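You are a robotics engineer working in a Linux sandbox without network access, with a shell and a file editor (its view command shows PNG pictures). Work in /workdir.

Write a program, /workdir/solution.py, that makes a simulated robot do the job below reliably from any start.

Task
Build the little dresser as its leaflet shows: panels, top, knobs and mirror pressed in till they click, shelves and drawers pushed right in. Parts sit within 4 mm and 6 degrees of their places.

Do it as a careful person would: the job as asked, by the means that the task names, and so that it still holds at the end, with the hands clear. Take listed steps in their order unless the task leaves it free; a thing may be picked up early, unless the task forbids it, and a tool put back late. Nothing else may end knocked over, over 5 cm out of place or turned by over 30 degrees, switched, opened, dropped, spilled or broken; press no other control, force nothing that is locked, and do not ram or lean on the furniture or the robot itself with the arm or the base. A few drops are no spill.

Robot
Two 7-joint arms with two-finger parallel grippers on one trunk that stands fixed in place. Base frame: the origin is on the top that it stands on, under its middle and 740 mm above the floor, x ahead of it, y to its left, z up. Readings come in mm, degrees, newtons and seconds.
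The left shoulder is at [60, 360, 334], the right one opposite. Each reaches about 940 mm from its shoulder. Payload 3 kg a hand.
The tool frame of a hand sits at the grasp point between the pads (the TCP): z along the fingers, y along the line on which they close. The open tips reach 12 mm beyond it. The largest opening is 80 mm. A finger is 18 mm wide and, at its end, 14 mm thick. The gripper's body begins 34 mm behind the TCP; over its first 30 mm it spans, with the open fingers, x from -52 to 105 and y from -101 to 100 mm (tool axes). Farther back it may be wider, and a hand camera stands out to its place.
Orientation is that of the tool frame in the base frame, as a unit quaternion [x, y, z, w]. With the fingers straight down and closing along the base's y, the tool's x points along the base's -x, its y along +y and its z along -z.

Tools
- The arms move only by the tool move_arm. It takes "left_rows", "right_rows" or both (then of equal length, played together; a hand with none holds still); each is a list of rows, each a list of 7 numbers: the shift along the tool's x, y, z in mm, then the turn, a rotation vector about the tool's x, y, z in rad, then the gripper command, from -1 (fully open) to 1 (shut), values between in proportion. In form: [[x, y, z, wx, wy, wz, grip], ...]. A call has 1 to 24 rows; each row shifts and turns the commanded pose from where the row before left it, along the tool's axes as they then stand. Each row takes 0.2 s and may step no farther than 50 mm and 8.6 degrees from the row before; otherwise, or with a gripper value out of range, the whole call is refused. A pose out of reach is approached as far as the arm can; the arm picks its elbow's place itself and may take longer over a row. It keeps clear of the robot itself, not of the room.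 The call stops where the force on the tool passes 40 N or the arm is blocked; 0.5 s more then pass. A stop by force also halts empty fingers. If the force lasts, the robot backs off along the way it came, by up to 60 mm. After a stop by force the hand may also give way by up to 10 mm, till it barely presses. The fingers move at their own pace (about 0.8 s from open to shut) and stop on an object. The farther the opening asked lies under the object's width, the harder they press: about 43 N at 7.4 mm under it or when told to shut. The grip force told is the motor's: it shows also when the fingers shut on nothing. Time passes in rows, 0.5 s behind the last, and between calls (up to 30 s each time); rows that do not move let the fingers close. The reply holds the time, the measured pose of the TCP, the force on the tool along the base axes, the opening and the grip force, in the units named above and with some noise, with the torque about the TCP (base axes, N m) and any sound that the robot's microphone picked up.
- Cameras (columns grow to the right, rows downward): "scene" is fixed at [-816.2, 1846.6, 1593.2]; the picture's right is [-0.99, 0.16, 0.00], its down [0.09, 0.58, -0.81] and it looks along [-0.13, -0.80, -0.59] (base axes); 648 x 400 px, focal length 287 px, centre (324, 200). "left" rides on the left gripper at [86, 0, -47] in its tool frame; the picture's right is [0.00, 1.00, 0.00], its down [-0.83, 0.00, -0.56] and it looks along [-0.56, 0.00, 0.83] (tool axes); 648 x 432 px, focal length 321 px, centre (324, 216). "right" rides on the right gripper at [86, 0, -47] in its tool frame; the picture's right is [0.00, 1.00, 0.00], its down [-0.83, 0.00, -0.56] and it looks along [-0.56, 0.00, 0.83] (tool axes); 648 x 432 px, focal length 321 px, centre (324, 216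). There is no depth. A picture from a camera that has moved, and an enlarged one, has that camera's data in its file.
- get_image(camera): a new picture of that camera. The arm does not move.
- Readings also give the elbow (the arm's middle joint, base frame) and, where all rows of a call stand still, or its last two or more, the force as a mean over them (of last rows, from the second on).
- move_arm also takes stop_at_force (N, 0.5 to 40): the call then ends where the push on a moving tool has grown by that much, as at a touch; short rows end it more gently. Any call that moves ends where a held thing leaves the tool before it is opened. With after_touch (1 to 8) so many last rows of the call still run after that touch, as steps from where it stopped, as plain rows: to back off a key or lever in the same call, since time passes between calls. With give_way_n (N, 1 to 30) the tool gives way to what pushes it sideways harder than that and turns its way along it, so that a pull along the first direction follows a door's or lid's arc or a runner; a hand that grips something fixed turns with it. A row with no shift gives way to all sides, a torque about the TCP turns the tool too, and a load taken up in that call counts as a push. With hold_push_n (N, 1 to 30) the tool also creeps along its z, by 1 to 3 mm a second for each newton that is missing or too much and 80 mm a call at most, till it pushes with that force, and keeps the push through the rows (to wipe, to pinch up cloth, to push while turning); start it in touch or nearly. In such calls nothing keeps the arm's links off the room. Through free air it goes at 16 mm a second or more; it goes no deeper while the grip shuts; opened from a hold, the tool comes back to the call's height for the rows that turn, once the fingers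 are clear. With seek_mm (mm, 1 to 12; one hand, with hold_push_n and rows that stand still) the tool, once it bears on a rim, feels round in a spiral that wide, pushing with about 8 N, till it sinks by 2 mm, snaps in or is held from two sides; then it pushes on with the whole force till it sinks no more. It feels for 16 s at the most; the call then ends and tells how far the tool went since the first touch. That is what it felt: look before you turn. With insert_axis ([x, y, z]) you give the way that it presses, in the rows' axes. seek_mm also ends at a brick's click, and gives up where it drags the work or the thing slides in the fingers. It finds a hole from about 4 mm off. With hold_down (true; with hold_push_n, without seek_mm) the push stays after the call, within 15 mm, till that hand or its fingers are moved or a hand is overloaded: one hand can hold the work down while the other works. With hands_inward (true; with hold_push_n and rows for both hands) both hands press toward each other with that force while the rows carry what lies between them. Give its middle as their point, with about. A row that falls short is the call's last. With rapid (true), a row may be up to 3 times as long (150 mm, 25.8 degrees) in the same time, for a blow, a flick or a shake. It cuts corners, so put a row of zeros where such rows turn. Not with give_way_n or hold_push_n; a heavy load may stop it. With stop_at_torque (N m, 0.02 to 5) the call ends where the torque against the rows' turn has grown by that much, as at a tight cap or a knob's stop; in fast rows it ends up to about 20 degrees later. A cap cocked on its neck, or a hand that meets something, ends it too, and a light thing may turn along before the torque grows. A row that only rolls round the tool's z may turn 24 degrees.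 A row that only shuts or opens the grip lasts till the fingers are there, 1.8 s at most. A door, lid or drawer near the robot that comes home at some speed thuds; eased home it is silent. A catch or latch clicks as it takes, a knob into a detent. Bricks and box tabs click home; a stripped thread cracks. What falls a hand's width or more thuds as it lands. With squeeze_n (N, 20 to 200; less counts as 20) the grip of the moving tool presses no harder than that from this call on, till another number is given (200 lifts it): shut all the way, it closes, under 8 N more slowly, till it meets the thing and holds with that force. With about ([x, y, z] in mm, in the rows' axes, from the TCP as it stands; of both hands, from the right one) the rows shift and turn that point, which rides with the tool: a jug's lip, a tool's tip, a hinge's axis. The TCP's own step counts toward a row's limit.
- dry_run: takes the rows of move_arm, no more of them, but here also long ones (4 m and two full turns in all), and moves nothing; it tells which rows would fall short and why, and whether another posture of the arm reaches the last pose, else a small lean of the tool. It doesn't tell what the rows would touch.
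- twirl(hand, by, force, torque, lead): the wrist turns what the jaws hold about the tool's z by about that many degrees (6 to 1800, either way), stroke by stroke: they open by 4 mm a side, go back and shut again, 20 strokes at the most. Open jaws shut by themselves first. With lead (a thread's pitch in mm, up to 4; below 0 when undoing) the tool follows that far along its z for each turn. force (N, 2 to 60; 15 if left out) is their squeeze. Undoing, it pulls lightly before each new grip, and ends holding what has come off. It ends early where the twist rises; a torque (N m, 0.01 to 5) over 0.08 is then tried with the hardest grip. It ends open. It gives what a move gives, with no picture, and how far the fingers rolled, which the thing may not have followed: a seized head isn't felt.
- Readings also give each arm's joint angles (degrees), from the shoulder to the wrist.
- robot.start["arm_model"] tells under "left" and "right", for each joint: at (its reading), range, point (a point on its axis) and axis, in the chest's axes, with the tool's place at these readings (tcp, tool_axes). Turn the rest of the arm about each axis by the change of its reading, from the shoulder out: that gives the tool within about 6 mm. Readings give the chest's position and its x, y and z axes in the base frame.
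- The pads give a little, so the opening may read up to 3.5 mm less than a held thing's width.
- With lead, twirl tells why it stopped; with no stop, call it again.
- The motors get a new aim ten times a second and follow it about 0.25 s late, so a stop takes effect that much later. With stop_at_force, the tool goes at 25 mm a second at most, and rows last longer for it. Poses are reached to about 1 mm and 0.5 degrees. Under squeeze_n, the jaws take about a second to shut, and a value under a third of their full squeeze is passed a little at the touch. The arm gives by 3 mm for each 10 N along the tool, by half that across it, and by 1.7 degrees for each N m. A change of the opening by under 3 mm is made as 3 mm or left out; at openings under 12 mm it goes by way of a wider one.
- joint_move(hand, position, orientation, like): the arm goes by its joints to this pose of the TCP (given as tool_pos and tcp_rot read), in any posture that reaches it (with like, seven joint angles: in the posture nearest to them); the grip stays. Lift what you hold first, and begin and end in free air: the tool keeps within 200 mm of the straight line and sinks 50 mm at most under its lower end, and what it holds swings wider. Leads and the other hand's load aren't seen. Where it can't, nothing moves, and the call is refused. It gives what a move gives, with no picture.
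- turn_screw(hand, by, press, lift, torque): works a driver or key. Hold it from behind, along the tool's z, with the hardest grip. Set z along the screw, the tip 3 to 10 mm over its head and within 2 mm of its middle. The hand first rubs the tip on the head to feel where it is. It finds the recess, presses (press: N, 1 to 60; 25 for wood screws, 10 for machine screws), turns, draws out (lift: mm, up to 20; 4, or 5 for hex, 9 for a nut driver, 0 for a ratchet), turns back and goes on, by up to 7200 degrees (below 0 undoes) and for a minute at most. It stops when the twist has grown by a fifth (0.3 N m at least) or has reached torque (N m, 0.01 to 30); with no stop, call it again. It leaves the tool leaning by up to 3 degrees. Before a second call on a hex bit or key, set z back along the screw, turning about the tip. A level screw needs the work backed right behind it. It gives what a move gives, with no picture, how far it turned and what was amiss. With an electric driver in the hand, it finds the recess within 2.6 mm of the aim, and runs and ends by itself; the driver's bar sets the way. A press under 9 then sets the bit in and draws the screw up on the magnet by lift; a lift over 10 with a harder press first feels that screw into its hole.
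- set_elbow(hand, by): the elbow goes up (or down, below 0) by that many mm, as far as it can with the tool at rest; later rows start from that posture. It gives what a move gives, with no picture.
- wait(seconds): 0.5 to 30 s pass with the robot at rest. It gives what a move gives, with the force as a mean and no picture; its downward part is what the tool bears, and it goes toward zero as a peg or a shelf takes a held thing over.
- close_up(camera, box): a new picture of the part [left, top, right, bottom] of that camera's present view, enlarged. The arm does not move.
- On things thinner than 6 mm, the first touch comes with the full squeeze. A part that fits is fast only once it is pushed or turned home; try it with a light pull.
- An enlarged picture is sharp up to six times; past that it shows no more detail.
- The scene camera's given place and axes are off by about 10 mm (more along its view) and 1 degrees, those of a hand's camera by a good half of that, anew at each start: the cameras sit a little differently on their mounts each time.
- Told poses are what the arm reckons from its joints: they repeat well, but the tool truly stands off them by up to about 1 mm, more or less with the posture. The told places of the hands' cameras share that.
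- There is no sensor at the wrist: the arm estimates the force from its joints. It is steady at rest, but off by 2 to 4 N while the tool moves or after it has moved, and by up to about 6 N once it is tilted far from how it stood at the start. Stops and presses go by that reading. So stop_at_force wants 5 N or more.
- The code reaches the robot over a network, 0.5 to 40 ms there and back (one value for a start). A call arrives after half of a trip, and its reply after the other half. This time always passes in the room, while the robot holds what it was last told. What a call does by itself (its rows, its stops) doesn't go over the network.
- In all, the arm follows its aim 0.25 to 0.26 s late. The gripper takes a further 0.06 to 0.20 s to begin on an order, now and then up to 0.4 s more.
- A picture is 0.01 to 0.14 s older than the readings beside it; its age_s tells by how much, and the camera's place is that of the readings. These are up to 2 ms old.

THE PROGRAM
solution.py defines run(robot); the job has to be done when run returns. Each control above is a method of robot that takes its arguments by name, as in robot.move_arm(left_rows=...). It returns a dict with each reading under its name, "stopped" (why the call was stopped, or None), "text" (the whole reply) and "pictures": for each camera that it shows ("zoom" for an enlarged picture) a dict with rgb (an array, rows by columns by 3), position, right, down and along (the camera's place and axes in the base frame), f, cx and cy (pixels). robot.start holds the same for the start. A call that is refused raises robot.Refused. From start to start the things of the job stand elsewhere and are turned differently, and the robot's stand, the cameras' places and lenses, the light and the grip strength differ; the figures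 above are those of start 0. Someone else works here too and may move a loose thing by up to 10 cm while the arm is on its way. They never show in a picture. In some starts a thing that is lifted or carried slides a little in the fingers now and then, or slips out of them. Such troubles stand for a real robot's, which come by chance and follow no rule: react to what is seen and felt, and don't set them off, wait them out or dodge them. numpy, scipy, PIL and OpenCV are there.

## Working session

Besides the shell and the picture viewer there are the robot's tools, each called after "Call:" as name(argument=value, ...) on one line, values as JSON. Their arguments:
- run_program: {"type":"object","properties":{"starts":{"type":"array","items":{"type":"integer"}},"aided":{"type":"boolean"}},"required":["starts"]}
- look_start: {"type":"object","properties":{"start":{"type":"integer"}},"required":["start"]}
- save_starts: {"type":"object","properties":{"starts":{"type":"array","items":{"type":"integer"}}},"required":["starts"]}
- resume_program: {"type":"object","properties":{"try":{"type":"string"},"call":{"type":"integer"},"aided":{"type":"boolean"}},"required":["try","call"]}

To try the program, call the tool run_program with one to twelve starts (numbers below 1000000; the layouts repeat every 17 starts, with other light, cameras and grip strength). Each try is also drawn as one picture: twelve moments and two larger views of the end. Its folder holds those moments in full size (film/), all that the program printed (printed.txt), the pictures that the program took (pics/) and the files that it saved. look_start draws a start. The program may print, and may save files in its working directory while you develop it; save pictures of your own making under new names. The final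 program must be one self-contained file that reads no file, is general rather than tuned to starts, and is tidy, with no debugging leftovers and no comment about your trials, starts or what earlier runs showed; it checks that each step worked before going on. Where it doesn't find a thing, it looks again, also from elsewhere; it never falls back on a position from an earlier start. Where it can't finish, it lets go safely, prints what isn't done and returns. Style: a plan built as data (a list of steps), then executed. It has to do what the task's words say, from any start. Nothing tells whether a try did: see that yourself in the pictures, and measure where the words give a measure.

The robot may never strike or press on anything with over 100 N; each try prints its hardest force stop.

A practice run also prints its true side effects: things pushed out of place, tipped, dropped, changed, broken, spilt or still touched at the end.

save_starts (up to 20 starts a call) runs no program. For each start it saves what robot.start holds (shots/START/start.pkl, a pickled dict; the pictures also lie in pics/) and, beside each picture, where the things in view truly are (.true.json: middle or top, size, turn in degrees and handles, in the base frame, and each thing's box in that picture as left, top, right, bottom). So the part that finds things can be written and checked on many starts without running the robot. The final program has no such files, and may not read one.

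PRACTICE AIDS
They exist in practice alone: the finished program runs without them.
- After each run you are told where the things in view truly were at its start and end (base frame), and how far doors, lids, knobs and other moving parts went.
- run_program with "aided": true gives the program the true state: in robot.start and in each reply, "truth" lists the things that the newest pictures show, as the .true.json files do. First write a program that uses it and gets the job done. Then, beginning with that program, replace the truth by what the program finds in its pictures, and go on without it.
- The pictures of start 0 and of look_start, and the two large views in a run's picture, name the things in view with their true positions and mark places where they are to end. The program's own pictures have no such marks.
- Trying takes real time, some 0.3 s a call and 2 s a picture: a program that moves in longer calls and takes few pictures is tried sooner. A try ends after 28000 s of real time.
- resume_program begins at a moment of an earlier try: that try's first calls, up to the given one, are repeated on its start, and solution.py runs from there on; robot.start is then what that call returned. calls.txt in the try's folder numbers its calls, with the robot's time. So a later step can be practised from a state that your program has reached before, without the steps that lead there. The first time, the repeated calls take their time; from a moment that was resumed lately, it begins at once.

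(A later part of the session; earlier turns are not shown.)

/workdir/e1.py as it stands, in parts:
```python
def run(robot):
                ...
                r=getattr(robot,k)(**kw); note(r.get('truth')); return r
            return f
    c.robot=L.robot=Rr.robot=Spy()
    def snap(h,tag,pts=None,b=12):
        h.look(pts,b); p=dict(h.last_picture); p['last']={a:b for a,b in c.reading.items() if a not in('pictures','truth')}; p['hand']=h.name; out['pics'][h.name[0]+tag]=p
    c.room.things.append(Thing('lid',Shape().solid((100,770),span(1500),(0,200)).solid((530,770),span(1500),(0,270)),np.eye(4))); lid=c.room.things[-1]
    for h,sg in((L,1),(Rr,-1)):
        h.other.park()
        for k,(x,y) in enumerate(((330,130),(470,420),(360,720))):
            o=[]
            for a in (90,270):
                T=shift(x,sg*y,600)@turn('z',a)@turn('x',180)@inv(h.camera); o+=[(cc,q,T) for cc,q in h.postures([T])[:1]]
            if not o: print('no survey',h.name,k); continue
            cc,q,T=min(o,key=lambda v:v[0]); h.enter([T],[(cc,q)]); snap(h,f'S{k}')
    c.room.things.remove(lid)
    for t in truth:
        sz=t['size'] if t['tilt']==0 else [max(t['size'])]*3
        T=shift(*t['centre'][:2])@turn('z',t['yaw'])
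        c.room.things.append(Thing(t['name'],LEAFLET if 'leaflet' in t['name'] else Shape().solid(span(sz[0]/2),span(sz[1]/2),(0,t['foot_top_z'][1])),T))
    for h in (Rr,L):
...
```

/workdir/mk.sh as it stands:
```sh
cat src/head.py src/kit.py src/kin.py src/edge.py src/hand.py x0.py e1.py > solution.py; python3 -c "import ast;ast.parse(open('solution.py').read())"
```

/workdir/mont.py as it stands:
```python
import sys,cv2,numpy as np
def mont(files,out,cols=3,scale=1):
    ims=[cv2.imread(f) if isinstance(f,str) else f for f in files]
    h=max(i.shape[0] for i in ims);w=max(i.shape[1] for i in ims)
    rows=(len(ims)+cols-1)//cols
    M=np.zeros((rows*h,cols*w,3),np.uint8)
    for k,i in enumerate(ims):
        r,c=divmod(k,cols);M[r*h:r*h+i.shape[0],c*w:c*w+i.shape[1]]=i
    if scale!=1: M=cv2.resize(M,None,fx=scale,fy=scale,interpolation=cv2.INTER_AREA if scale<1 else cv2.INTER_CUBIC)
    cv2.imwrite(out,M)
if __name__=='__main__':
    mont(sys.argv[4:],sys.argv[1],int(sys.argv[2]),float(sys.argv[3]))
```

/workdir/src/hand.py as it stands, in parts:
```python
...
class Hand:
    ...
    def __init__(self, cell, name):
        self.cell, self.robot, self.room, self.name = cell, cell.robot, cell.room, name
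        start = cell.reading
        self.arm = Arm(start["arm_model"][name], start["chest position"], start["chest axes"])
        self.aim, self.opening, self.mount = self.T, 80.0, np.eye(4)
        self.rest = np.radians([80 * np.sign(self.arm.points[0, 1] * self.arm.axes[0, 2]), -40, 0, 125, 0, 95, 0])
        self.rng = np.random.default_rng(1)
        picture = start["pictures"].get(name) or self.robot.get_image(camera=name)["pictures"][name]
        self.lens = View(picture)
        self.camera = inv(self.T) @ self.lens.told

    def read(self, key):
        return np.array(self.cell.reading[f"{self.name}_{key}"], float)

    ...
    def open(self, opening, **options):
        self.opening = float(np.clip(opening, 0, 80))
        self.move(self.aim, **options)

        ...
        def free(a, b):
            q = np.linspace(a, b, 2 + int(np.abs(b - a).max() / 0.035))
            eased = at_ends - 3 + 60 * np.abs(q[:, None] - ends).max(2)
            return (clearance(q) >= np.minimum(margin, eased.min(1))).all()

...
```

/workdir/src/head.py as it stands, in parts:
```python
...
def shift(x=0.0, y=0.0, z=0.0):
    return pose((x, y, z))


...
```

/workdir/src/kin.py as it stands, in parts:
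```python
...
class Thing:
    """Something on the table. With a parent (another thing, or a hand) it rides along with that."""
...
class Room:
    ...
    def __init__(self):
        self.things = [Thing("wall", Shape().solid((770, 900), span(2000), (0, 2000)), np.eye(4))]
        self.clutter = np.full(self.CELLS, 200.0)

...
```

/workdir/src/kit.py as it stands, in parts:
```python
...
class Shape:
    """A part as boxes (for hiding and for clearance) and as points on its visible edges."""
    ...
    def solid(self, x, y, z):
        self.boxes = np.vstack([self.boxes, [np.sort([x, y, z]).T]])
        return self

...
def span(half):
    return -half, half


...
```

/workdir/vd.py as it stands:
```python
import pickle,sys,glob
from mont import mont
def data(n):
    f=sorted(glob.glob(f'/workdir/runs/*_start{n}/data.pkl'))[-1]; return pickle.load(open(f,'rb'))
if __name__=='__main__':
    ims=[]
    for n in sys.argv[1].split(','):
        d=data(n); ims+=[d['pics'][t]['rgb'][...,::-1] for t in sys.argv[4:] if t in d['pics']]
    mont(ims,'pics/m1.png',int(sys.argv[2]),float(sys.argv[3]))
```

Call:
run_program(starts=[1,2,3,4,5,6,7,8], aided=true)

```text
start 1: the program ran to its end; ended at 93 s after 79 calls; force stops 0; side effects: none; picture: runs/020_start1/film.png
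truly, at the start (base frame, mm): dresser plinth middle [408.0, 26.0, 9.0], turned -28.0 degrees; slide-in shelf middle [530.0, 276.0, 49.0], turned -13.0 degrees; slide-in shelf middle [520.0, 236.0, 49.0], turned -13.0 degrees; little drawer middle [420.0, -149.0, 19.0], turned 171.0 degrees; little drawer middle [216.0, -212.0, 19.0], turned 163.0 degrees; back panel middle [559.0, 395.0, 80.0], turned -13.0 degrees; side panel middle [549.0, 355.0, 80.0], turned -103.0 degrees; side panel middle [539.0, 316.0, 80.0], turned -103.0 degrees; dresser top middle [362.0, 309.0, 14.0], turned 87.0 degrees; drawer knob middle [523.0, -260.0, 8.0], turned 110.0 degrees; round mirror middle [511.0, 196.0, 57.0], turned -13.0 degrees; dresser leaflet middle [644.0, -65.0, 133.0], turned -90.0 degrees; panel block middle [535.0, 296.0, 10.0], turned -103.0 degrees; white corner tray middle [469.0, -440.0, 15.0], turned -90.0 degrees; dish divider middle [265.0, 495.0, 35.0], turned -180.0 degrees; dish divider middle [265.0, 535.0, 35.0], turned -180.0 degrees
truly, at the end (base frame, mm): dresser plinth middle [408.0, 26.0, 9.0], turned -28.0 degrees; slide-in shelf middle [530.0, 276.0, 49.0], turned -13.0 degrees; slide-in shelf middle [520.0, 236.0, 49.0], turned -13.0 degrees; little drawer middle [226.0, -45.0, 19.0], turned 151.0 degrees; little drawer middle [420.0, -149.0, 19.0], turned 171.0 degrees; back panel middle [559.0, 395.0, 80.0], turned -13.0 degrees; side panel middle [549.0, 355.0, 80.0], turned -103.0 degrees; side panel middle [539.0, 316.0, 80.0], turned -103.0 degrees; dresser top middle [362.0, 309.0, 14.0], turned 87.0 degrees; round mirror middle [511.0, 196.0, 57.0], turned -13.0 degrees; dresser leaflet middle [644.0, -65.0, 133.0], turned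 -90.0 degrees; knob block middle [426.0, -241.0, 9.0], turned -89.0 degrees; panel block middle [535.0, 296.0, 10.0], turned -103.0 degrees

start 2: the program ran to its end; ended at 91 s after 77 calls; force stops 0; side effects: none; picture: runs/020_start2/film.png
truly, at the start (base frame, mm): dresser plinth middle [301.0, 79.0, 9.0], turned 1.0 degrees; slide-in shelf middle [512.0, 288.0, 49.0], turned 19.0 degrees; slide-in shelf middle [526.0, 250.0, 49.0], turned 19.0 degrees; little drawer middle [430.0, -75.0, 19.0], turned 177.0 degrees; little drawer middle [237.0, -247.0, 19.0], turned 170.0 degrees; back panel middle [471.0, 404.0, 80.0], turned 19.0 degrees; side panel middle [485.0, 366.0, 80.0], turned -71.0 degrees; side panel middle [499.0, 327.0, 80.0], turned -71.0 degrees; dresser top middle [302.0, 274.0, 14.0], turned 79.0 degrees; round mirror middle [539.0, 211.0, 57.0], turned 19.0 degrees; dresser leaflet middle [620.0, -88.0, 133.0], turned -91.0 degrees; panel block middle [505.0, 308.0, 10.0], turned -71.0 degrees; dish divider middle [265.0, 495.0, 35.0], turned -180.0 degrees; knob block middle [422.0, -205.0, 9.0], turned -83.0 degrees; dish divider middle [265.0, 535.0, 35.0], turned -180.0 degrees; dish divider middle [265.0, 575.0, 35.0], turned -180.0 degrees
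truly, at the end (base frame, mm): dresser plinth middle [301.0, 79.0, 9.0], turned 1.0 degrees; slide-in shelf middle [512.0, 288.0, 49.0], turned 19.0 degrees; slide-in shelf middle [526.0, 250.0, 49.0], turned 19.0 degrees; little drawer middle [268.0, -93.0, 19.0], turned 154.0 degrees; little drawer middle [430.0, -75.0, 19.0], turned 177.0 degrees; back panel middle [471.0, 404.0, 80.0], turned 19.0 degrees; side panel middle [485.0, 366.0, 80.0], turned -71.0 degrees; side panel middle [499.0, 327.0, 80.0], turned -71.0 degrees; dresser top middle [302.0, 274.0, 14.0], turned 79.0 degrees; round mirror middle [539.0, 211.0, 57.0], turned 19.0 degrees

start 3: the program ran to its end; ended at 92 s after 80 calls; force stops 0; side effects: none; picture: runs/020_start3/film.png
truly, at the start (base frame, mm): dresser plinth middle [233.0, 89.0, 9.0], turned -98.0 degrees; slide-in shelf middle [446.0, 232.0, 49.0], turned -4.0 degrees; slide-in shelf middle [443.0, 191.0, 49.0], turned -4.0 degrees; little drawer middle [200.0, -77.0, 19.0], turned -175.0 degrees; little drawer middle [442.0, -46.0, 19.0], turned 166.0 degrees; little drawer middle [210.0, -226.0, 19.0], turned -152.0 degrees; back panel middle [455.0, 355.0, 80.0], turned -4.0 degrees; side panel middle [452.0, 314.0, 80.0], turned -94.0 degrees; side panel middle [449.0, 273.0, 80.0], turned -94.0 degrees; dresser top middle [278.0, 278.0, 14.0], turned -78.0 degrees; round mirror middle [440.0, 150.0, 57.0], turned -4.0 degrees; dresser leaflet middle [641.0, -52.0, 133.0], turned -89.0 degrees; knob block middle [430.0, -230.0, 9.0], turned -90.0 degrees; panel block middle [447.0, 252.0, 10.0], turned -94.0 degrees; dish divider middle [265.0, 495.0, 35.0], turned -180.0 degrees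; dish divider middle [265.0, 535.0, 35.0], turned -180.0 degrees
truly, at the end (base frame, mm): dresser plinth middle [233.0, 89.0, 9.0], turned -98.0 degrees; slide-in shelf middle [446.0, 232.0, 49.0], turned -4.0 degrees; slide-in shelf middle [443.0, 191.0, 49.0], turned -4.0 degrees; little drawer middle [200.0, -77.0, 19.0], turned -175.0 degrees; little drawer middle [442.0, -46.0, 19.0], turned 166.0 degrees; little drawer middle [210.0, -226.0, 19.0], turned -152.0 degrees; back panel middle [455.0, 355.0, 80.0], turned -4.0 degrees; side panel middle [452.0, 314.0, 80.0], turned -94.0 degrees; side panel middle [449.0, 273.0, 80.0], turned -94.0 degrees; dresser top middle [278.0, 278.0, 14.0], turned -78.0 degrees; round mirror middle [440.0, 150.0, 57.0], turned -4.0 degrees; knob block middle [430.0, -230.0, 9.0], turned -90.0 degrees; dresser leaflet middle [641.0, -52.0, 133.0], turned -89.0 degrees; pink corner tray middle [292.0, -440.0, 15.0], turned -90.0 degrees; white corner tray middle [469.0, -440.0, 15.0], turned -90.0 degrees

start 4: the program crashed; ended at 6 s after 4 calls; force stops 1, the hardest at 40 N; side effects: none; picture: runs/020_start4/film.png
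truly, at the start (base frame, mm): dresser plinth middle [341.0, 462.0, 9.0], turned 151.0 degrees; slide-in shelf middle [497.0, 671.0, 49.0], turned -8.0 degrees; slide-in shelf middle [492.0, 630.0, 49.0], turned -8.0 degrees; little drawer middle [236.0, 303.0, 19.0], turned 180.0 degrees; little drawer middle [444.0, 301.0, 19.0], turned 179.0 degrees; little drawer middle [284.0, 149.0, 19.0], turned -179.0 degrees; back panel middle [514.0, 793.0, 80.0], turned -8.0 degrees; side panel middle [508.0, 752.0, 80.0], turned -98.0 degrees; side panel middle [503.0, 712.0, 80.0], turned -98.0 degrees; dresser top middle [182.0, 661.0, 14.0], turned -104.0 degrees; drawer knob middle [451.0, 125.0, 8.0], turned -118.0 degrees; drawer knob middle [512.0, 86.0, 8.0], turned 35.0 degrees; round mirror middle [486.0, 590.0, 57.0], turned -8.0 degrees; knob block middle [434.0, 176.0, 9.0], turned -90.0 degrees; white corner tray middle [469.0, -40.0, 15.0], turned -90.0 degrees; dresser leaflet middle [627.0, 328.0, 133.0], turned -88.0 degrees
truly, at the end (base frame, mm): dresser plinth middle [341.0, 462.0, 9.0], turned 151.0 degrees; slide-in shelf middle [497.0, 671.0, 49.0], turned -8.0 degrees; slide-in shelf middle [492.0, 630.0, 49.0], turned -8.0 degrees; little drawer middle [236.0, 303.0, 19.0], turned 180.0 degrees; little drawer middle [444.0, 301.0, 19.0], turned 179.0 degrees; little drawer middle [284.0, 149.0, 19.0], turned -179.0 degrees; back panel middle [514.0, 793.0, 80.0], turned -8.0 degrees; side panel middle [508.0, 752.0, 80.0], turned -98.0 degrees; side panel middle [503.0, 712.0, 80.0], turned -98.0 degrees; dresser top middle [182.0, 661.0, 14.0], turned -104.0 degrees; round mirror middle [486.0, 590.0, 57.0], turned -8.0 degrees; dresser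 leaflet middle [627.0, 328.0, 133.0], turned -88.0 degrees; panel block middle [500.0, 691.0, 10.0], turned -98.0 degrees
Traceback (most recent call last):
  File "solution.py", line 802, in run
    h.other.park()
    ~~~~~~~~~~~~^^
  File "solution.py", line 702, in park
    self.travel(np.r_[self.rest[:6], self.q[6]])
    ~~~~~~~~~~~^^^^^^^^^^^^^^^^^^^^^^^^^^^^^^^^^
  File "solution.py", line 684, in travel
    self.hop(q)
    ~~~~~~~~^^^
  File "solution.py", line 696, in hop
    raise Trouble(f"the {self.name} arm met something on its way")
<run_path>.Trouble: the right arm met something on its way

start 5: the program ran to its end; ended at 97 s after 80 calls; force stops 0; side effects: none; picture: runs/020_start5/film.png
truly, at the start (base frame, mm): dresser plinth middle [319.0, 146.0, 9.0], turned -29.0 degrees; slide-in shelf middle [460.0, 395.0, 49.0], turned 29.0 degrees; slide-in shelf middle [480.0, 359.0, 49.0], turned 29.0 degrees; little drawer middle [423.0, 1.0, 19.0], turned -176.0 degrees; little drawer middle [256.0, -136.0, 19.0], turned -179.0 degrees; back panel middle [401.0, 503.0, 80.0], turned 29.0 degrees; side panel middle [421.0, 467.0, 80.0], turned -61.0 degrees; side panel middle [440.0, 431.0, 80.0], turned -61.0 degrees; dresser top middle [233.0, 455.0, 14.0], turned 167.0 degrees; drawer knob middle [480.0, -130.0, 20.0], turned -90.0 degrees; round mirror middle [499.0, 323.0, 57.0], turned 29.0 degrees; dresser leaflet middle [622.0, 15.0, 133.0], turned -88.0 degrees; panel block middle [450.0, 413.0, 10.0], turned -61.0 degrees; dish divider middle [265.0, 595.0, 35.0], turned -180.0 degrees; dish divider middle [265.0, 635.0, 35.0], turned -180.0 degrees; knob block middle [430.0, -130.0, 9.0], turned -90.0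 degrees
truly, at the end (base frame, mm): dresser plinth middle [319.0, 146.0, 9.0], turned -29.0 degrees; slide-in shelf middle [460.0, 395.0, 49.0], turned 29.0 degrees; slide-in shelf middle [480.0, 359.0, 49.0], turned 29.0 degrees; little drawer middle [262.0, -20.0, 19.0], turned 178.0 degrees; little drawer middle [423.0, 1.0, 19.0], turned -176.0 degrees; back panel middle [401.0, 503.0, 80.0], turned 29.0 degrees; side panel middle [421.0, 467.0, 80.0], turned -61.0 degrees; side panel middle [440.0, 431.0, 80.0], turned -61.0 degrees; dresser top middle [233.0, 455.0, 14.0], turned 167.0 degrees; round mirror middle [499.0, 323.0, 57.0], turned 29.0 degrees; dresser leaflet middle [622.0, 15.0, 133.0], turned -88.0 degrees; knob block middle [430.0, -130.0, 9.0], turned -90.0 degrees; panel block middle [450.0, 413.0, 10.0], turned -61.0 degrees

start 6: the program ran to its end; ended at 99 s after 87 calls; force stops 0; side effects: none; picture: runs/020_start6/film.png
truly, at the start (base frame, mm): dresser plinth middle [295.0, 139.0, 9.0], turned -120.0 degrees; slide-in shelf middle [495.0, 375.0, 49.0], turned -1.0 degrees; slide-in shelf middle [494.0, 334.0, 49.0], turned -1.0 degrees; little drawer middle [250.0, -19.0, 19.0], turned 177.0 degrees; little drawer middle [425.0, -14.0, 19.0], turned -180.0 degrees; little drawer middle [256.0, -163.0, 19.0], turned 174.0 degrees; back panel middle [497.0, 498.0, 80.0], turned -1.0 degrees; side panel middle [497.0, 457.0, 80.0], turned -91.0 degrees; side panel middle [496.0, 416.0, 80.0], turned -91.0 degrees; dresser top middle [265.0, 412.0, 14.0], turned 26.0 degrees; round mirror middle [494.0, 293.0, 57.0], turned -1.0 degrees; dresser leaflet middle [626.0, 31.0, 133.0], turned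 -90.0 degrees; dish divider middle [265.0, 595.0, 35.0], turned -180.0 degrees; dish divider middle [265.0, 635.0, 35.0], turned -180.0 degrees; panel block middle [495.0, 396.0, 10.0], turned -91.0 degrees; dish divider middle [265.0, 675.0, 35.0], turned -180.0 degrees
truly, at the end (base frame, mm): dresser plinth middle [295.0, 139.0, 9.0], turned -120.0 degrees; slide-in shelf middle [495.0, 375.0, 49.0], turned -1.0 degrees; slide-in shelf middle [494.0, 334.0, 49.0], turned -1.0 degrees; little drawer middle [250.0, -19.0, 19.0], turned 177.0 degrees; little drawer middle [425.0, -14.0, 19.0], turned -180.0 degrees; little drawer middle [256.0, -163.0, 19.0], turned 174.0 degrees; back panel middle [497.0, 498.0, 80.0], turned -1.0 degrees; side panel middle [497.0, 457.0, 80.0], turned -91.0 degrees; side panel middle [496.0, 416.0, 80.0], turned -91.0 degrees; dresser top middle [265.0, 412.0, 14.0], turned 26.0 degrees; drawer knob middle [380.0, -108.0, 20.0], turned -126.0 degrees; round mirror middle [494.0, 293.0, 57.0], turned -1.0 degrees; knob block middle [421.0, -137.0, 9.0], turned -126.0 degrees; dresser leaflet middle [626.0, 31.0, 133.0], turned -90.0 degrees; pink corner tray middle [292.0, -340.0, 15.0], turned -90.0 degrees; white corner tray middle [469.0, -340.0, 15.0], turned -90.0 degrees

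start 7: the program ran to its end; ended at 99 s after 81 calls; force stops 0; side effects: none; picture: runs/020_start7/film.png
truly, at the start (base frame, mm): dresser plinth middle [238.0, 113.0, 9.0], turned 44.0 degrees; slide-in shelf middle [441.0, 237.0, 49.0], turned -3.0 degrees; slide-in shelf middle [439.0, 196.0, 49.0], turned -3.0 degrees; little drawer middle [200.0, -88.0, 19.0], turned 155.0 degrees; little drawer middle [420.0, -116.0, 19.0], turned -178.0 degrees; little drawer middle [228.0, -253.0, 19.0], turned 167.0 degrees; back panel middle [447.0, 360.0, 80.0], turned -3.0 degrees; side panel middle [445.0, 319.0, 80.0], turned -93.0 degrees; side panel middle [443.0, 278.0, 80.0], turned -93.0 degrees; dresser top middle [233.0, 328.0, 14.0], turned -71.0 degrees; drawer knob middle [446.0, -243.0, 20.0], turned -92.0 degrees; drawer knob middle [477.0, -292.0, 8.0], turned -1.0 degrees; round mirror middle [438.0, 155.0, 57.0], turned -3.0 degrees; dresser leaflet middle [646.0, -77.0, 133.0], turned -91.0 degrees; dish divider middle [265.0, 495.0, 35.0], turned -180.0 degrees; carousel leaflet middle [459.0, 750.0, 133.0], turned -90.0 degrees
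truly, at the end (base frame, mm): dresser plinth middle [238.0, 113.0, 9.0], turned 44.0 degrees; slide-in shelf middle [441.0, 237.0, 49.0], turned -3.0 degrees; slide-in shelf middle [439.0, 196.0, 49.0], turned -3.0 degrees; little drawer middle [200.0, -88.0, 19.0], turned 155.0 degrees; little drawer middle [420.0, -116.0, 19.0], turned -178.0 degrees; little drawer middle [228.0, -253.0, 19.0], turned 167.0 degrees; back panel middle [447.0, 360.0, 80.0], turned -3.0 degrees; side panel middle [445.0, 319.0, 80.0], turned -93.0 degrees; side panel middle [443.0, 278.0, 80.0], turned -93.0 degrees; dresser top middle [233.0, 328.0, 14.0], turned -71.0 degrees; round mirror middle [438.0, 155.0, 57.0], turned -3.0 degrees; knob block middle [446.0, -243.0, 9.0], turned -92.0 degrees; pink corner tray middle [292.0, -440.0, 15.0], turned -90.0 degrees; dresser leaflet middle [646.0, -77.0, 133.0], turned -91.0 degrees

start 8: the program ran to its end; ended at 87 s after 75 calls; force stops 0; side effects: none; picture: runs/020_start8/film.png
truly, at the start (base frame, mm): dresser plinth middle [373.0, 94.0, 9.0], turned 28.0 degrees; slide-in shelf middle [465.0, 300.0, 49.0], turned 15.0 degrees; slide-in shelf middle [476.0, 261.0, 49.0], turned 15.0 degrees; little drawer middle [436.0, -121.0, 19.0], turned 177.0 degrees; little drawer middle [229.0, -240.0, 19.0], turned -157.0 degrees; back panel middle [434.0, 419.0, 80.0], turned 15.0 degrees; side panel middle [444.0, 380.0, 80.0], turned -75.0 degrees; side panel middle [455.0, 340.0, 80.0], turned -75.0 degrees; dresser top middle [262.0, 284.0, 14.0], turned -21.0 degrees; drawer knob middle [475.0, -296.0, 8.0], turned 109.0 degrees; round mirror middle [486.0, 221.0, 57.0], turned 15.0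 degrees; dresser leaflet middle [628.0, -66.0, 133.0], turned -89.0 degrees; panel block middle [460.0, 320.0, 10.0], turned -75.0 degrees; knob block middle [430.0, -230.0, 9.0], turned -90.0 degrees; dish divider middle [265.0, 495.0, 35.0], turned -180.0 degrees; dish divider middle [265.0, 535.0, 35.0], turned -180.0 degrees
truly, at the end (base frame, mm): dresser plinth middle [373.0, 94.0, 9.0], turned 28.0 degrees; slide-in shelf middle [465.0, 300.0, 49.0], turned 15.0 degrees; slide-in shelf middle [476.0, 261.0, 49.0], turned 15.0 degrees; little drawer middle [264.0, -89.0, 19.0], turned 149.0 degrees; little drawer middle [436.0, -121.0, 19.0], turned 177.0 degrees; little drawer middle [229.0, -240.0, 19.0], turned -157.0 degrees; back panel middle [434.0, 419.0, 80.0], turned 15.0 degrees; side panel middle [444.0, 380.0, 80.0], turned -75.0 degrees; side panel middle [455.0, 340.0, 80.0], turned -75.0 degrees; dresser top middle [262.0, 284.0, 14.0], turned -21.0 degrees; round mirror middle [486.0, 221.0, 57.0], turned 15.0 degrees; panel block middle [460.0, 320.0, 10.0], turned -75.0 degrees
```

Call:
run_program(starts=[9,10,11,12,13,14,15,16], aided=true)

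```text
start 9: the program ran to its end; ended at 92 s after 80 calls; force stops 0; side effects: none; picture: runs/021_start9/film.png
truly, at the start (base frame, mm): dresser plinth middle [247.0, 50.0, 9.0], turned -59.0 degrees; slide-in shelf middle [490.0, 270.0, 49.0], turned 6.0 degrees; slide-in shelf middle [494.0, 229.0, 49.0], turned 6.0 degrees; little drawer middle [263.0, -113.0, 19.0], turned 166.0 degrees; little drawer middle [415.0, -60.0, 19.0], turned 176.0 degrees; little drawer middle [238.0, -267.0, 19.0], turned 175.0 degrees; back panel middle [478.0, 393.0, 80.0], turned 6.0 degrees; side panel middle [482.0, 352.0, 80.0], turned -84.0 degrees; side panel middle [486.0, 311.0, 80.0], turned -84.0 degrees; dresser top middle [305.0, 320.0, 14.0], turned -27.0 degrees; drawer knob middle [444.0, -208.0, 8.0], turned 135.0 degrees; drawer knob middle [481.0, -201.0, 8.0], turned 120.0 degrees; round mirror middle [498.0, 189.0, 57.0], turned 6.0 degrees; dresser leaflet middle [627.0, -95.0, 133.0], turned -88.0 degrees; knob block middle [427.0, -244.0, 9.0], turned -88.0 degrees; panel block middle [488.0, 291.0, 10.0], turned -84.0 degrees
truly, at the end (base frame, mm): dresser plinth middle [247.0, 50.0, 9.0], turned -59.0 degrees; slide-in shelf middle [490.0, 270.0, 49.0], turned 6.0 degrees; slide-in shelf middle [494.0, 229.0, 49.0], turned 6.0 degrees; little drawer middle [263.0, -113.0, 19.0], turned 166.0 degrees; little drawer middle [415.0, -60.0, 19.0], turned 176.0 degrees; little drawer middle [238.0, -267.0, 19.0], turned 175.0 degrees; back panel middle [478.0, 393.0, 80.0], turned 6.0 degrees; side panel middle [482.0, 352.0, 80.0], turned -84.0 degrees; side panel middle [486.0, 311.0, 80.0], turned -84.0 degrees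; dresser top middle [305.0, 320.0, 14.0], turned -27.0 degrees; round mirror middle [498.0, 189.0, 57.0], turned 6.0 degrees; dresser leaflet middle [627.0, -95.0, 133.0], turned -88.0 degrees; knob block middle [427.0, -244.0, 9.0], turned -88.0 degrees; panel block middle [488.0, 291.0, 10.0], turned -84.0 degrees

start 10: the program ran to its end; ended at 99 s after 80 calls; force stops 0; side effects: none; picture: runs/021_start10/film.png
truly, at the start (base frame, mm): dresser plinth middle [393.0, 31.0, 9.0], turned -24.0 degrees; slide-in shelf middle [493.0, 295.0, 49.0], turned -6.0 degrees; slide-in shelf middle [488.0, 254.0, 49.0], turned -6.0 degrees; little drawer middle [411.0, -113.0, 19.0], turned -179.0 degrees; back panel middle [506.0, 417.0, 80.0], turned -6.0 degrees; side panel middle [502.0, 377.0, 80.0], turned -96.0 degrees; side panel middle [497.0, 336.0, 80.0], turned -96.0 degrees; dresser top middle [305.0, 214.0, 14.0], turned 17.0 degrees; round mirror middle [484.0, 214.0, 57.0], turned -6.0 degrees; dresser leaflet middle [623.0, -62.0, 133.0], turned -92.0 degrees; panel block middle [495.0, 316.0, 10.0], turned -96.0 degrees; knob block middle [420.0, -212.0, 9.0], turned -86.0 degrees; dish divider middle [265.0, 495.0, 35.0], turned -180.0 degrees; dish divider middle [265.0, 535.0, 35.0], turned -180.0 degrees; carousel leaflet middle [459.0, 750.0, 133.0], turned -90.0 degrees; dish divider middle [265.0, 575.0, 35.0], turned -180.0 degrees
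truly, at the end (base frame, mm): dresser plinth middle [393.0, 31.0, 9.0], turned -24.0 degrees; slide-in shelf middle [493.0, 295.0, 49.0], turned -6.0 degrees; slide-in shelf middle [488.0, 254.0, 49.0], turned -6.0 degrees; little drawer middle [194.0, -7.0, 19.0], turned -171.0 degrees; little drawer middle [411.0, -113.0, 19.0], turned -179.0 degrees; little drawer middle [199.0, -208.0, 19.0], turned 149.0 degrees; back panel middle [506.0, 417.0, 80.0], turned -6.0 degrees; side panel middle [502.0, 377.0, 80.0], turned -96.0 degrees; side panel middle [497.0, 336.0, 80.0], turned -96.0 degrees; dresser top middle [305.0, 214.0, 14.0], turned 17.0 degrees; round mirror middle [484.0, 214.0, 57.0], turned -6.0 degrees; dresser leaflet middle [623.0, -62.0, 133.0], turned -92.0 degrees; knob block middle [420.0, -212.0, 9.0], turned -86.0 degrees; panel block middle [495.0, 316.0, 10.0], turned -96.0 degrees

start 11: the program ran to its end; ended at 88 s after 77 calls; force stops 0; side effects: none; picture: runs/021_start11/film.png
truly, at the start (base frame, mm): dresser plinth middle [425.0, 92.0, 9.0], turned 173.0 degrees; slide-in shelf middle [492.0, 293.0, 49.0], turned 10.0 degrees; slide-in shelf middle [499.0, 253.0, 49.0], turned 10.0 degrees; little drawer middle [166.0, 7.0, 19.0], turned -178.0 degrees; little drawer middle [441.0, -81.0, 19.0], turned 173.0 degrees; little drawer middle [184.0, -165.0, 19.0], turned -152.0 degrees; back panel middle [470.0, 414.0, 80.0], turned 10.0 degrees; side panel middle [477.0, 374.0, 80.0], turned -80.0 degrees; side panel middle [484.0, 334.0, 80.0], turned -80.0 degrees; dresser top middle [209.0, 195.0, 14.0], turned -72.0 degrees; drawer knob middle [388.0, -298.0, 8.0], turned -7.0 degrees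; drawer knob middle [423.0, -196.0, 8.0], turned 106.0 degrees; round mirror middle [506.0, 213.0, 57.0], turned 10.0 degrees; dresser leaflet middle [644.0, -65.0, 133.0], turned -90.0 degrees; panel block middle [488.0, 314.0, 10.0], turned -80.0 degrees; dish divider middle [265.0, 495.0, 35.0], turned -180.0 degrees
truly, at the end (base frame, mm): dresser plinth middle [425.0, 92.0, 9.0], turned 173.0 degrees; slide-in shelf middle [492.0, 293.0, 49.0], turned 10.0 degrees; slide-in shelf middle [499.0, 253.0, 49.0], turned 10.0 degrees; little drawer middle [166.0, 7.0, 19.0], turned -178.0 degrees; little drawer middle [441.0, -81.0, 19.0], turned 173.0 degrees; little drawer middle [184.0, -165.0, 19.0], turned -152.0 degrees; back panel middle [470.0, 414.0, 80.0], turned 10.0 degrees; side panel middle [477.0, 374.0, 80.0], turned -80.0 degrees; side panel middle [484.0, 334.0, 80.0], turned -80.0 degrees; dresser top middle [209.0, 195.0, 14.0], turned -72.0 degrees; drawer knob middle [388.0, -298.0, 8.0], turned -7.0 degrees; drawer knob middle [423.0, -196.0, 8.0], turned 106.0 degrees; round mirror middle [506.0, 213.0, 57.0], turned 10.0 degrees; dresser leaflet middle [644.0, -65.0, 133.0], turned -90.0 degrees; panel block middle [488.0, 314.0, 10.0], turned -80.0 degrees; knob block middle [430.0, -230.0, 9.0], turned -90.0 degrees

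start 12: the program ran to its end; ended at 90 s after 78 calls; force stops 0; side effects: none; picture: runs/021_start12/film.png
truly, at the start (base frame, mm): dresser plinth middle [308.0, 28.0, 9.0], turned -176.0 degrees; slide-in shelf middle [561.0, 278.0, 49.0], turned 10.0 degrees; slide-in shelf middle [568.0, 238.0, 49.0], turned 10.0 degrees; little drawer middle [265.0, -123.0, 19.0], turned 177.0 degrees; little drawer middle [444.0, -106.0, 19.0], turned 180.0 degrees; little drawer middle [220.0, -247.0, 19.0], turned -165.0 degrees; back panel middle [541.0, 400.0, 80.0], turned 10.0 degrees; side panel middle [548.0, 359.0, 80.0], turned -80.0 degrees; side panel middle [555.0, 319.0, 80.0], turned -80.0 degrees; dresser top middle [290.0, 281.0, 14.0], turned 31.0 degrees; round mirror middle [575.0, 198.0, 57.0], turned 10.0 degrees; dresser leaflet middle [631.0, -103.0, 133.0], turned -89.0 degrees; panel block middle [558.0, 299.0, 10.0], turned -80.0 degrees; knob block middle [424.0, -223.0, 9.0], turned -87.0 degrees; white corner tray middle [469.0, -440.0, 15.0], turned -90.0 degrees; dish divider middle [265.0, 495.0, 35.0], turned -180.0 degrees
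truly, at the end (base frame, mm): dresser plinth middle [308.0, 28.0, 9.0], turned -176.0 degrees; slide-in shelf middle [561.0, 278.0, 49.0], turned 10.0 degrees; slide-in shelf middle [568.0, 238.0, 49.0], turned 10.0 degrees; little drawer middle [265.0, -123.0, 19.0], turned 177.0 degrees; little drawer middle [444.0, -106.0, 19.0], turned 180.0 degrees; little drawer middle [220.0, -247.0, 19.0], turned -165.0 degrees; back panel middle [541.0, 400.0, 80.0], turned 10.0 degrees; side panel middle [548.0, 359.0, 80.0], turned -80.0 degrees; side panel middle [555.0, 319.0, 80.0], turned -80.0 degrees; dresser top middle [290.0, 281.0, 14.0], turned 31.0 degrees; round mirror middle [575.0, 198.0, 57.0], turned 10.0 degrees; dresser leaflet middle [631.0, -103.0, 133.0], turned -89.0 degrees; knob block middle [424.0, -223.0, 9.0], turned -87.0 degrees; panel block middle [558.0, 299.0, 10.0], turned -80.0 degrees

start 13: the program ran to its end; ended at 98 s after 81 calls; force stops 0; side effects: none; picture: runs/021_start13/film.png
truly, at the start (base frame, mm): dresser plinth middle [427.0, 76.0, 9.0], turned -165.0 degrees; slide-in shelf middle [403.0, 280.0, 49.0], turned -14.0 degrees; slide-in shelf middle [394.0, 240.0, 49.0], turned -14.0 degrees; little drawer middle [421.0, -67.0, 19.0], turned 173.0 degrees; little drawer middle [181.0, -214.0, 19.0], turned -179.0 degrees; back panel middle [432.0, 399.0, 80.0], turned -14.0 degrees; side panel middle [423.0, 359.0, 80.0], turned -104.0 degrees; side panel middle [413.0, 319.0, 80.0], turned -104.0 degrees; dresser top middle [164.0, 99.0, 14.0], turned 44.0 degrees; drawer knob middle [513.0, -268.0, 8.0], turned -162.0 degrees; round mirror middle [384.0, 200.0, 57.0], turned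 -14.0 degrees; dresser leaflet middle [644.0, -65.0, 133.0], turned -90.0 degrees; knob block middle [423.0, -221.0, 9.0], turned -88.0 degrees; panel block middle [408.0, 299.0, 10.0], turned -104.0 degrees; dish divider middle [265.0, 495.0, 35.0], turned -180.0 degrees; dish divider middle [265.0, 535.0, 35.0], turned -180.0 degrees
truly, at the end (base frame, mm): dresser plinth middle [427.0, 76.0, 9.0], turned -165.0 degrees; slide-in shelf middle [403.0, 280.0, 49.0], turned -14.0 degrees; slide-in shelf middle [394.0, 240.0, 49.0], turned -14.0 degrees; little drawer middle [421.0, -67.0, 19.0], turned 173.0 degrees; little drawer middle [181.0, -214.0, 19.0], turned -179.0 degrees; back panel middle [432.0, 399.0, 80.0], turned -14.0 degrees; side panel middle [423.0, 359.0, 80.0], turned -104.0 degrees; side panel middle [413.0, 319.0, 80.0], turned -104.0 degrees; dresser top middle [164.0, 99.0, 14.0], turned 44.0 degrees; round mirror middle [384.0, 200.0, 57.0], turned -14.0 degrees; dresser leaflet middle [644.0, -65.0, 133.0], turned -90.0 degrees; panel block middle [408.0, 299.0, 10.0], turned -104.0 degrees

start 14: the program ran to its end; ended at 92 s after 79 calls; force stops 0; side effects: none; picture: runs/021_start14/film.png
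truly, at the start (base frame, mm): dresser plinth middle [397.0, 52.0, 9.0], turned 29.0 degrees; slide-in shelf middle [412.0, 264.0, 49.0], turned 0.0 degrees; slide-in shelf middle [413.0, 223.0, 49.0], turned 0.0 degrees; little drawer middle [436.0, -129.0, 19.0], turned -169.0 degrees; little drawer middle [262.0, -182.0, 19.0], turned 176.0 degrees; back panel middle [411.0, 387.0, 80.0], turned 0.0 degrees; side panel middle [412.0, 346.0, 80.0], turned -90.0 degrees; side panel middle [412.0, 305.0, 80.0], turned -90.0 degrees; drawer knob middle [487.0, -214.0, 8.0], turned 93.0 degrees; drawer knob middle [522.0, -315.0, 8.0], turned -98.0 degrees; round mirror middle [413.0, 182.0, 57.0], turned 0.0 degrees; dresser leaflet middle [640.0, -5.0, 133.0], turned -89.0 degrees; panel block middle [412.0, 285.0, 10.0], turned -90.0 degrees; knob block middle [444.0, -241.0, 9.0], turned -101.0 degrees; dish divider middle [265.0, 495.0, 35.0], turned -180.0 degrees; dish divider middle [265.0, 535.0, 35.0], turned -180.0 degrees
truly, at the end (base frame, mm): dresser plinth middle [397.0, 52.0, 9.0], turned 29.0 degrees; slide-in shelf middle [412.0, 264.0, 49.0], turned 0.0 degrees; slide-in shelf middle [413.0, 223.0, 49.0], turned 0.0 degrees; little drawer middle [214.0, -20.0, 19.0], turned -168.0 degrees; little drawer middle [436.0, -129.0, 19.0], turned -169.0 degrees; back panel middle [411.0, 387.0, 80.0], turned 0.0 degrees; side panel middle [412.0, 346.0, 80.0], turned -90.0 degrees; side panel middle [412.0, 305.0, 80.0], turned -90.0 degrees; dresser top middle [128.0, 184.0, 14.0], turned -25.0 degrees; round mirror middle [413.0, 182.0, 57.0], turned 0.0 degrees; dresser leaflet middle [640.0, -5.0, 133.0], turned -89.0 degrees; panel block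 middle [412.0, 285.0, 10.0], turned -90.0 degrees

start 15: the program ran to its end; ended at 88 s after 76 calls; force stops 0; side effects: none; picture: runs/021_start15/film.png
truly, at the start (base frame, mm): dresser plinth middle [283.0, 78.0, 9.0], turned -69.0 degrees; slide-in shelf middle [555.0, 281.0, 49.0], turned 16.0 degrees; slide-in shelf middle [566.0, 241.0, 49.0], turned 16.0 degrees; little drawer middle [190.0, -70.0, 19.0], turned -176.0 degrees; little drawer middle [383.0, -80.0, 19.0], turned -171.0 degrees; little drawer middle [240.0, -213.0, 19.0], turned -173.0 degrees; back panel middle [522.0, 399.0, 80.0], turned 16.0 degrees; side panel middle [533.0, 359.0, 80.0], turned -74.0 degrees; side panel middle [544.0, 320.0, 80.0], turned -74.0 degrees; dresser top middle [336.0, 258.0, 14.0], turned 11.0 degrees; drawer knob middle [457.0, -286.0, 8.0], turned 29.0 degrees; round mirror middle [577.0, 202.0, 57.0], turned 16.0 degrees; dresser leaflet middle [624.0, -64.0, 133.0], turned -89.0 degrees; knob block middle [420.0, -227.0, 9.0], turned -94.0 degrees; panel block middle [550.0, 300.0, 10.0], turned -74.0 degrees; white corner tray middle [469.0, -440.0, 15.0], turned -90.0 degrees
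truly, at the end (base frame, mm): dresser plinth middle [283.0, 78.0, 9.0], turned -69.0 degrees; slide-in shelf middle [555.0, 281.0, 49.0], turned 16.0 degrees; slide-in shelf middle [566.0, 241.0, 49.0], turned 16.0 degrees; little drawer middle [190.0, -70.0, 19.0], turned -176.0 degrees; little drawer middle [383.0, -80.0, 19.0], turned -171.0 degrees; little drawer middle [240.0, -213.0, 19.0], turned -173.0 degrees; back panel middle [522.0, 399.0, 80.0], turned 16.0 degrees; side panel middle [533.0, 359.0, 80.0], turned -74.0 degrees; side panel middle [544.0, 320.0, 80.0], turned -74.0 degrees; dresser top middle [336.0, 258.0, 14.0], turned 11.0 degrees; round mirror middle [577.0, 202.0, 57.0], turned 16.0 degrees

start 16: the program crashed; ended at 39 s after 31 calls; force stops 1, the hardest at 40 N; side effects: none; picture: runs/021_start16/film.png
truly, at the start (base frame, mm): dresser plinth middle [398.0, 364.0, 9.0], turned 48.0 degrees; slide-in shelf middle [520.0, 578.0, 49.0], turned 9.0 degrees; slide-in shelf middle [527.0, 538.0, 49.0], turned 9.0 degrees; little drawer middle [196.0, 232.0, 19.0], turned -145.0 degrees; little drawer middle [354.0, 188.0, 19.0], turned 177.0 degrees; back panel middle [500.0, 700.0, 80.0], turned 9.0 degrees; side panel middle [507.0, 659.0, 80.0], turned -81.0 degrees; side panel middle [513.0, 619.0, 80.0], turned -81.0 degrees; dresser top middle [219.0, 574.0, 14.0], turned -9.0 degrees; drawer knob middle [481.0, 5.0, 8.0], turned -87.0 degrees; round mirror middle [534.0, 498.0, 57.0], turned 9.0 degrees; dish divider middle [265.0, 795.0, 35.0], turned -180.0 degrees; brush cup middle [155.0, 807.0, 23.0], turned -90.0 degrees; dish divider middle [265.0, 835.0, 35.0], turned -180.0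 degrees; dish divider middle [265.0, 875.0, 35.0], turned -180.0 degrees; brush cup middle [80.0, 807.0, 23.0], turned -90.0 degrees
truly, at the end (base frame, mm): dresser plinth middle [398.0, 364.0, 9.0], turned 48.0 degrees; slide-in shelf middle [520.0, 578.0, 49.0], turned 9.0 degrees; slide-in shelf middle [527.0, 538.0, 49.0], turned 9.0 degrees; little drawer middle [196.0, 232.0, 19.0], turned -145.0 degrees; little drawer middle [354.0, 188.0, 19.0], turned 177.0 degrees; little drawer middle [230.0, 47.0, 19.0], turned 161.0 degrees; back panel middle [500.0, 700.0, 80.0], turned 9.0 degrees; side panel middle [507.0, 659.0, 80.0], turned -81.0 degrees; side panel middle [513.0, 619.0, 80.0], turned -81.0 degrees; dresser top middle [219.0, 574.0, 14.0], turned -9.0 degrees; drawer knob middle [362.0, 107.0, 8.0], turned -93.0 degrees; round mirror middle [534.0, 498.0, 57.0], turned 9.0 degrees
Traceback (most recent call last):
  File "solution.py", line 808, in run
    cc,q,T=min(o,key=lambda v:v[0]); h.enter([T],[(cc,q)]); snap(h,f'S{k}')
                                     ~~~~~~~^^^^^^^^^^^^^^
  File "solution.py", line 713, in enter
    self.travel(q)
    ~~~~~~~~~~~^^^
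  File "solution.py", line 684, in travel
    self.hop(q)
    ~~~~~~~~^^^
  File "solution.py", line 696, in hop
    raise Trouble(f"the {self.name} arm met something on its way")
<run_path>.Trouble: the right arm met something on its way
```

```bash
cd /workdir; ls runs/020_start4/film runs/021_start16/film | head -40 | tr '\n' ' '; python3 mont.py pics/m1.png 2 1 $(ls runs/020_start4/film/*.png | tail -2) $(ls runs/021_start16/film/*.png | tail -2); python3 -c "
import cv2;print(cv2.imread('/workdir/pics/m1.png').shape)"
```

```text
runs/020_start4/film: 00_0s.png 01_0s.png 02_0s.png 03_6s.png 04_6s.png 05_6s.png 06_6s.png 07_6s.png 08_6s.png 09_6s.png 10_6s.png 11_6s.png  runs/021_start16/film: 00_0s.png 01_6s.png 02_6s.png 03_12s.png 04_17s.png 05_17s.png 06_23s.png 07_23s.png 08_30s.png 09_35s.png 10_35s.png 11_39s.png (800, 1280, 3)
```

View /workdir/pics/m1.png

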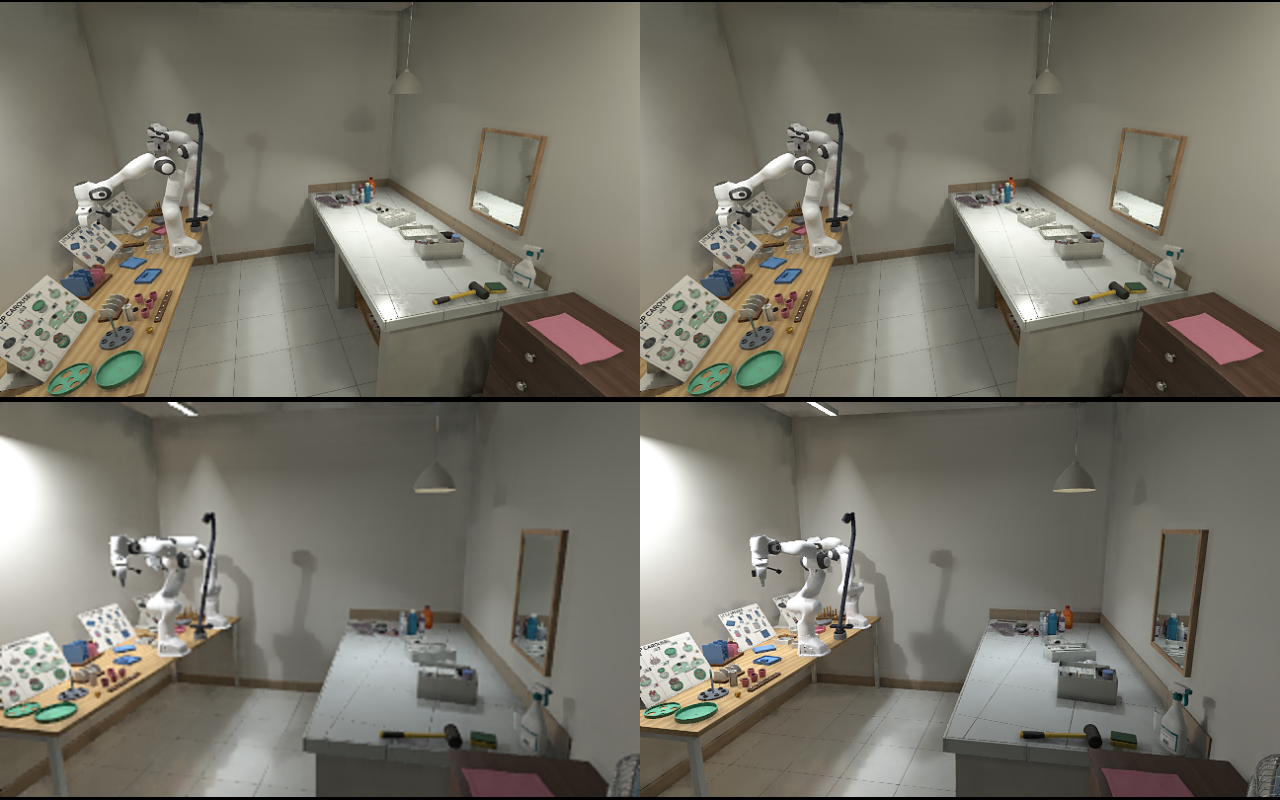

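```bash
cd /workdir
python3 - <<'EOF'
s=open('src/hand.py').read()
a=s.index('        self.rest = '); b=s.index('        self.rng')
s=s[:a]+'        self.rest = np.radians([0, -50, 0, 115, 0, 110, 0])\n'+s[b:]
open('src/hand.py','w').write(s)
s=open('src/kin.py').read()
s=s.replace('''Shape().solid((770, 900), span(2000), (0, 2000)), np.eye(4))]''','''Shape().solid((770, 900), span(2000), (0, 2000)), np.eye(4)),
                       Thing("side wall", Shape().solid(span(2000), (-200, 0), (0, 2000)), shift(y=-610))]''')
open('src/kin.py','w').write(s)
s=open('e1.py').read()
s=s.replace("((330,130),(470,420),(360,720))","((330,130),(470,420),(360,720))[:3 if sg>0 else 2]").replace("shift(x,sg*y,600)","shift(x,max(sg*y,-400),600)")
open('e1.py','w').write(s)
EOF
sh mk.sh; cp e1.py e_data.py; python3 vd.py 3,7,9,11,13,14 3 1 rS0
```

```text
(no output)
```

Call:
run_program(starts=[4,16], aided=true)

```text
start 4: the program ran to its end; ended at 81 s after 71 calls; force stops 0; side effects: none; picture: runs/022_start4/film.png
truly, at the start (base frame, mm): dresser plinth middle [341.0, 462.0, 9.0], turned 151.0 degrees; slide-in shelf middle [497.0, 671.0, 49.0], turned -8.0 degrees; slide-in shelf middle [492.0, 630.0, 49.0], turned -8.0 degrees; little drawer middle [236.0, 303.0, 19.0], turned 180.0 degrees; little drawer middle [444.0, 301.0, 19.0], turned 179.0 degrees; little drawer middle [284.0, 149.0, 19.0], turned -179.0 degrees; back panel middle [514.0, 793.0, 80.0], turned -8.0 degrees; side panel middle [508.0, 752.0, 80.0], turned -98.0 degrees; side panel middle [503.0, 712.0, 80.0], turned -98.0 degrees; dresser top middle [182.0, 661.0, 14.0], turned -104.0 degrees; drawer knob middle [451.0, 125.0, 8.0], turned -118.0 degrees; drawer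 knob middle [512.0, 86.0, 8.0], turned 35.0 degrees; round mirror middle [486.0, 590.0, 57.0], turned -8.0 degrees; knob block middle [434.0, 176.0, 9.0], turned -90.0 degrees; white corner tray middle [469.0, -40.0, 15.0], turned -90.0 degrees; dresser leaflet middle [627.0, 328.0, 133.0], turned -88.0 degrees
truly, at the end (base frame, mm): dresser plinth middle [341.0, 462.0, 9.0], turned 151.0 degrees; slide-in shelf middle [497.0, 671.0, 49.0], turned -8.0 degrees; slide-in shelf middle [492.0, 630.0, 49.0], turned -8.0 degrees; little drawer middle [236.0, 303.0, 19.0], turned 180.0 degrees; little drawer middle [444.0, 301.0, 19.0], turned 179.0 degrees; little drawer middle [284.0, 149.0, 19.0], turned -179.0 degrees; back panel middle [514.0, 793.0, 80.0], turned -8.0 degrees; side panel middle [508.0, 752.0, 80.0], turned -98.0 degrees; side panel middle [503.0, 712.0, 80.0], turned -98.0 degrees; dresser top middle [182.0, 661.0, 14.0], turned -104.0 degrees; drawer knob middle [384.0, 176.0, 20.0], turned -90.0 degrees; drawer knob middle [451.0, 125.0, 8.0], turned -118.0 degrees; round mirror middle [486.0, 590.0, 57.0], turned -8.0 degrees; bearing ball middle [10.0, 870.0, 16.0], turned 90.0 degrees; brush cup middle [80.0, 907.0, 23.0], turned -90.0 degrees; bearing ball middle [10.0, 914.0, 16.0], turned 90.0 degrees

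start 16: the program crashed; ended at 3 s after 5 calls; force stops 0; side effects: none; picture: runs/022_start16/film.png
truly, at the start (base frame, mm): dresser plinth middle [398.0, 364.0, 9.0], turned 48.0 degrees; slide-in shelf middle [520.0, 578.0, 49.0], turned 9.0 degrees; slide-in shelf middle [527.0, 538.0, 49.0], turned 9.0 degrees; little drawer middle [196.0, 232.0, 19.0], turned -145.0 degrees; little drawer middle [354.0, 188.0, 19.0], turned 177.0 degrees; back panel middle [500.0, 700.0, 80.0], turned 9.0 degrees; side panel middle [507.0, 659.0, 80.0], turned -81.0 degrees; side panel middle [513.0, 619.0, 80.0], turned -81.0 degrees; dresser top middle [219.0, 574.0, 14.0], turned -9.0 degrees; drawer knob middle [481.0, 5.0, 8.0], turned -87.0 degrees; round mirror middle [534.0, 498.0, 57.0], turned 9.0 degrees; dish divider middle [265.0, 795.0, 35.0], turned -180.0 degrees; brush cup middle [155.0, 807.0, 23.0], turned -90.0 degrees; dish divider middle [265.0, 835.0, 35.0], turned -180.0 degrees; dish divider middle [265.0, 875.0, 35.0], turned -180.0 degrees; brush cup middle [80.0, 807.0, 23.0], turned -90.0 degrees
truly, at the end (base frame, mm): dresser plinth middle [398.0, 364.0, 9.0], turned 48.0 degrees; slide-in shelf middle [520.0, 578.0, 49.0], turned 9.0 degrees; slide-in shelf middle [527.0, 538.0, 49.0], turned 9.0 degrees; little drawer middle [196.0, 232.0, 19.0], turned -145.0 degrees; little drawer middle [354.0, 188.0, 19.0], turned 177.0 degrees; back panel middle [500.0, 700.0, 80.0], turned 9.0 degrees; side panel middle [507.0, 659.0, 80.0], turned -81.0 degrees; side panel middle [513.0, 619.0, 80.0], turned -81.0 degrees; dresser top middle [219.0, 574.0, 14.0], turned -9.0 degrees; round mirror middle [534.0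, 498.0, 57.0], turned 9.0 degrees; dish divider middle [265.0, 795.0, 35.0], turned -180.0 degrees; brush cup middle [155.0, 807.0, 23.0], turned -90.0 degrees; dish divider middle [265.0, 835.0, 35.0], turned -180.0 degrees; dish divider middle [265.0, 875.0, 35.0], turned -180.0 degrees; brush cup middle [80.0, 807.0, 23.0], turned -90.0 degrees; divider block middle [265.0, 855.0, 9.0], turned -90.0 degrees
Traceback (most recent call last):
  File "solution.py", line 803, in run
    h.other.park()
    ~~~~~~~~~~~~^^
  File "solution.py", line 703, in park
    self.travel(np.r_[self.rest[:6], self.q[6]])
    ~~~~~~~~~~~^^^^^^^^^^^^^^^^^^^^^^^^^^^^^^^^^
  File "solution.py", line 689, in travel
    raise Trouble(f"the {self.name} arm found no free way")
<run_path>.Trouble: the right arm found no free way
```

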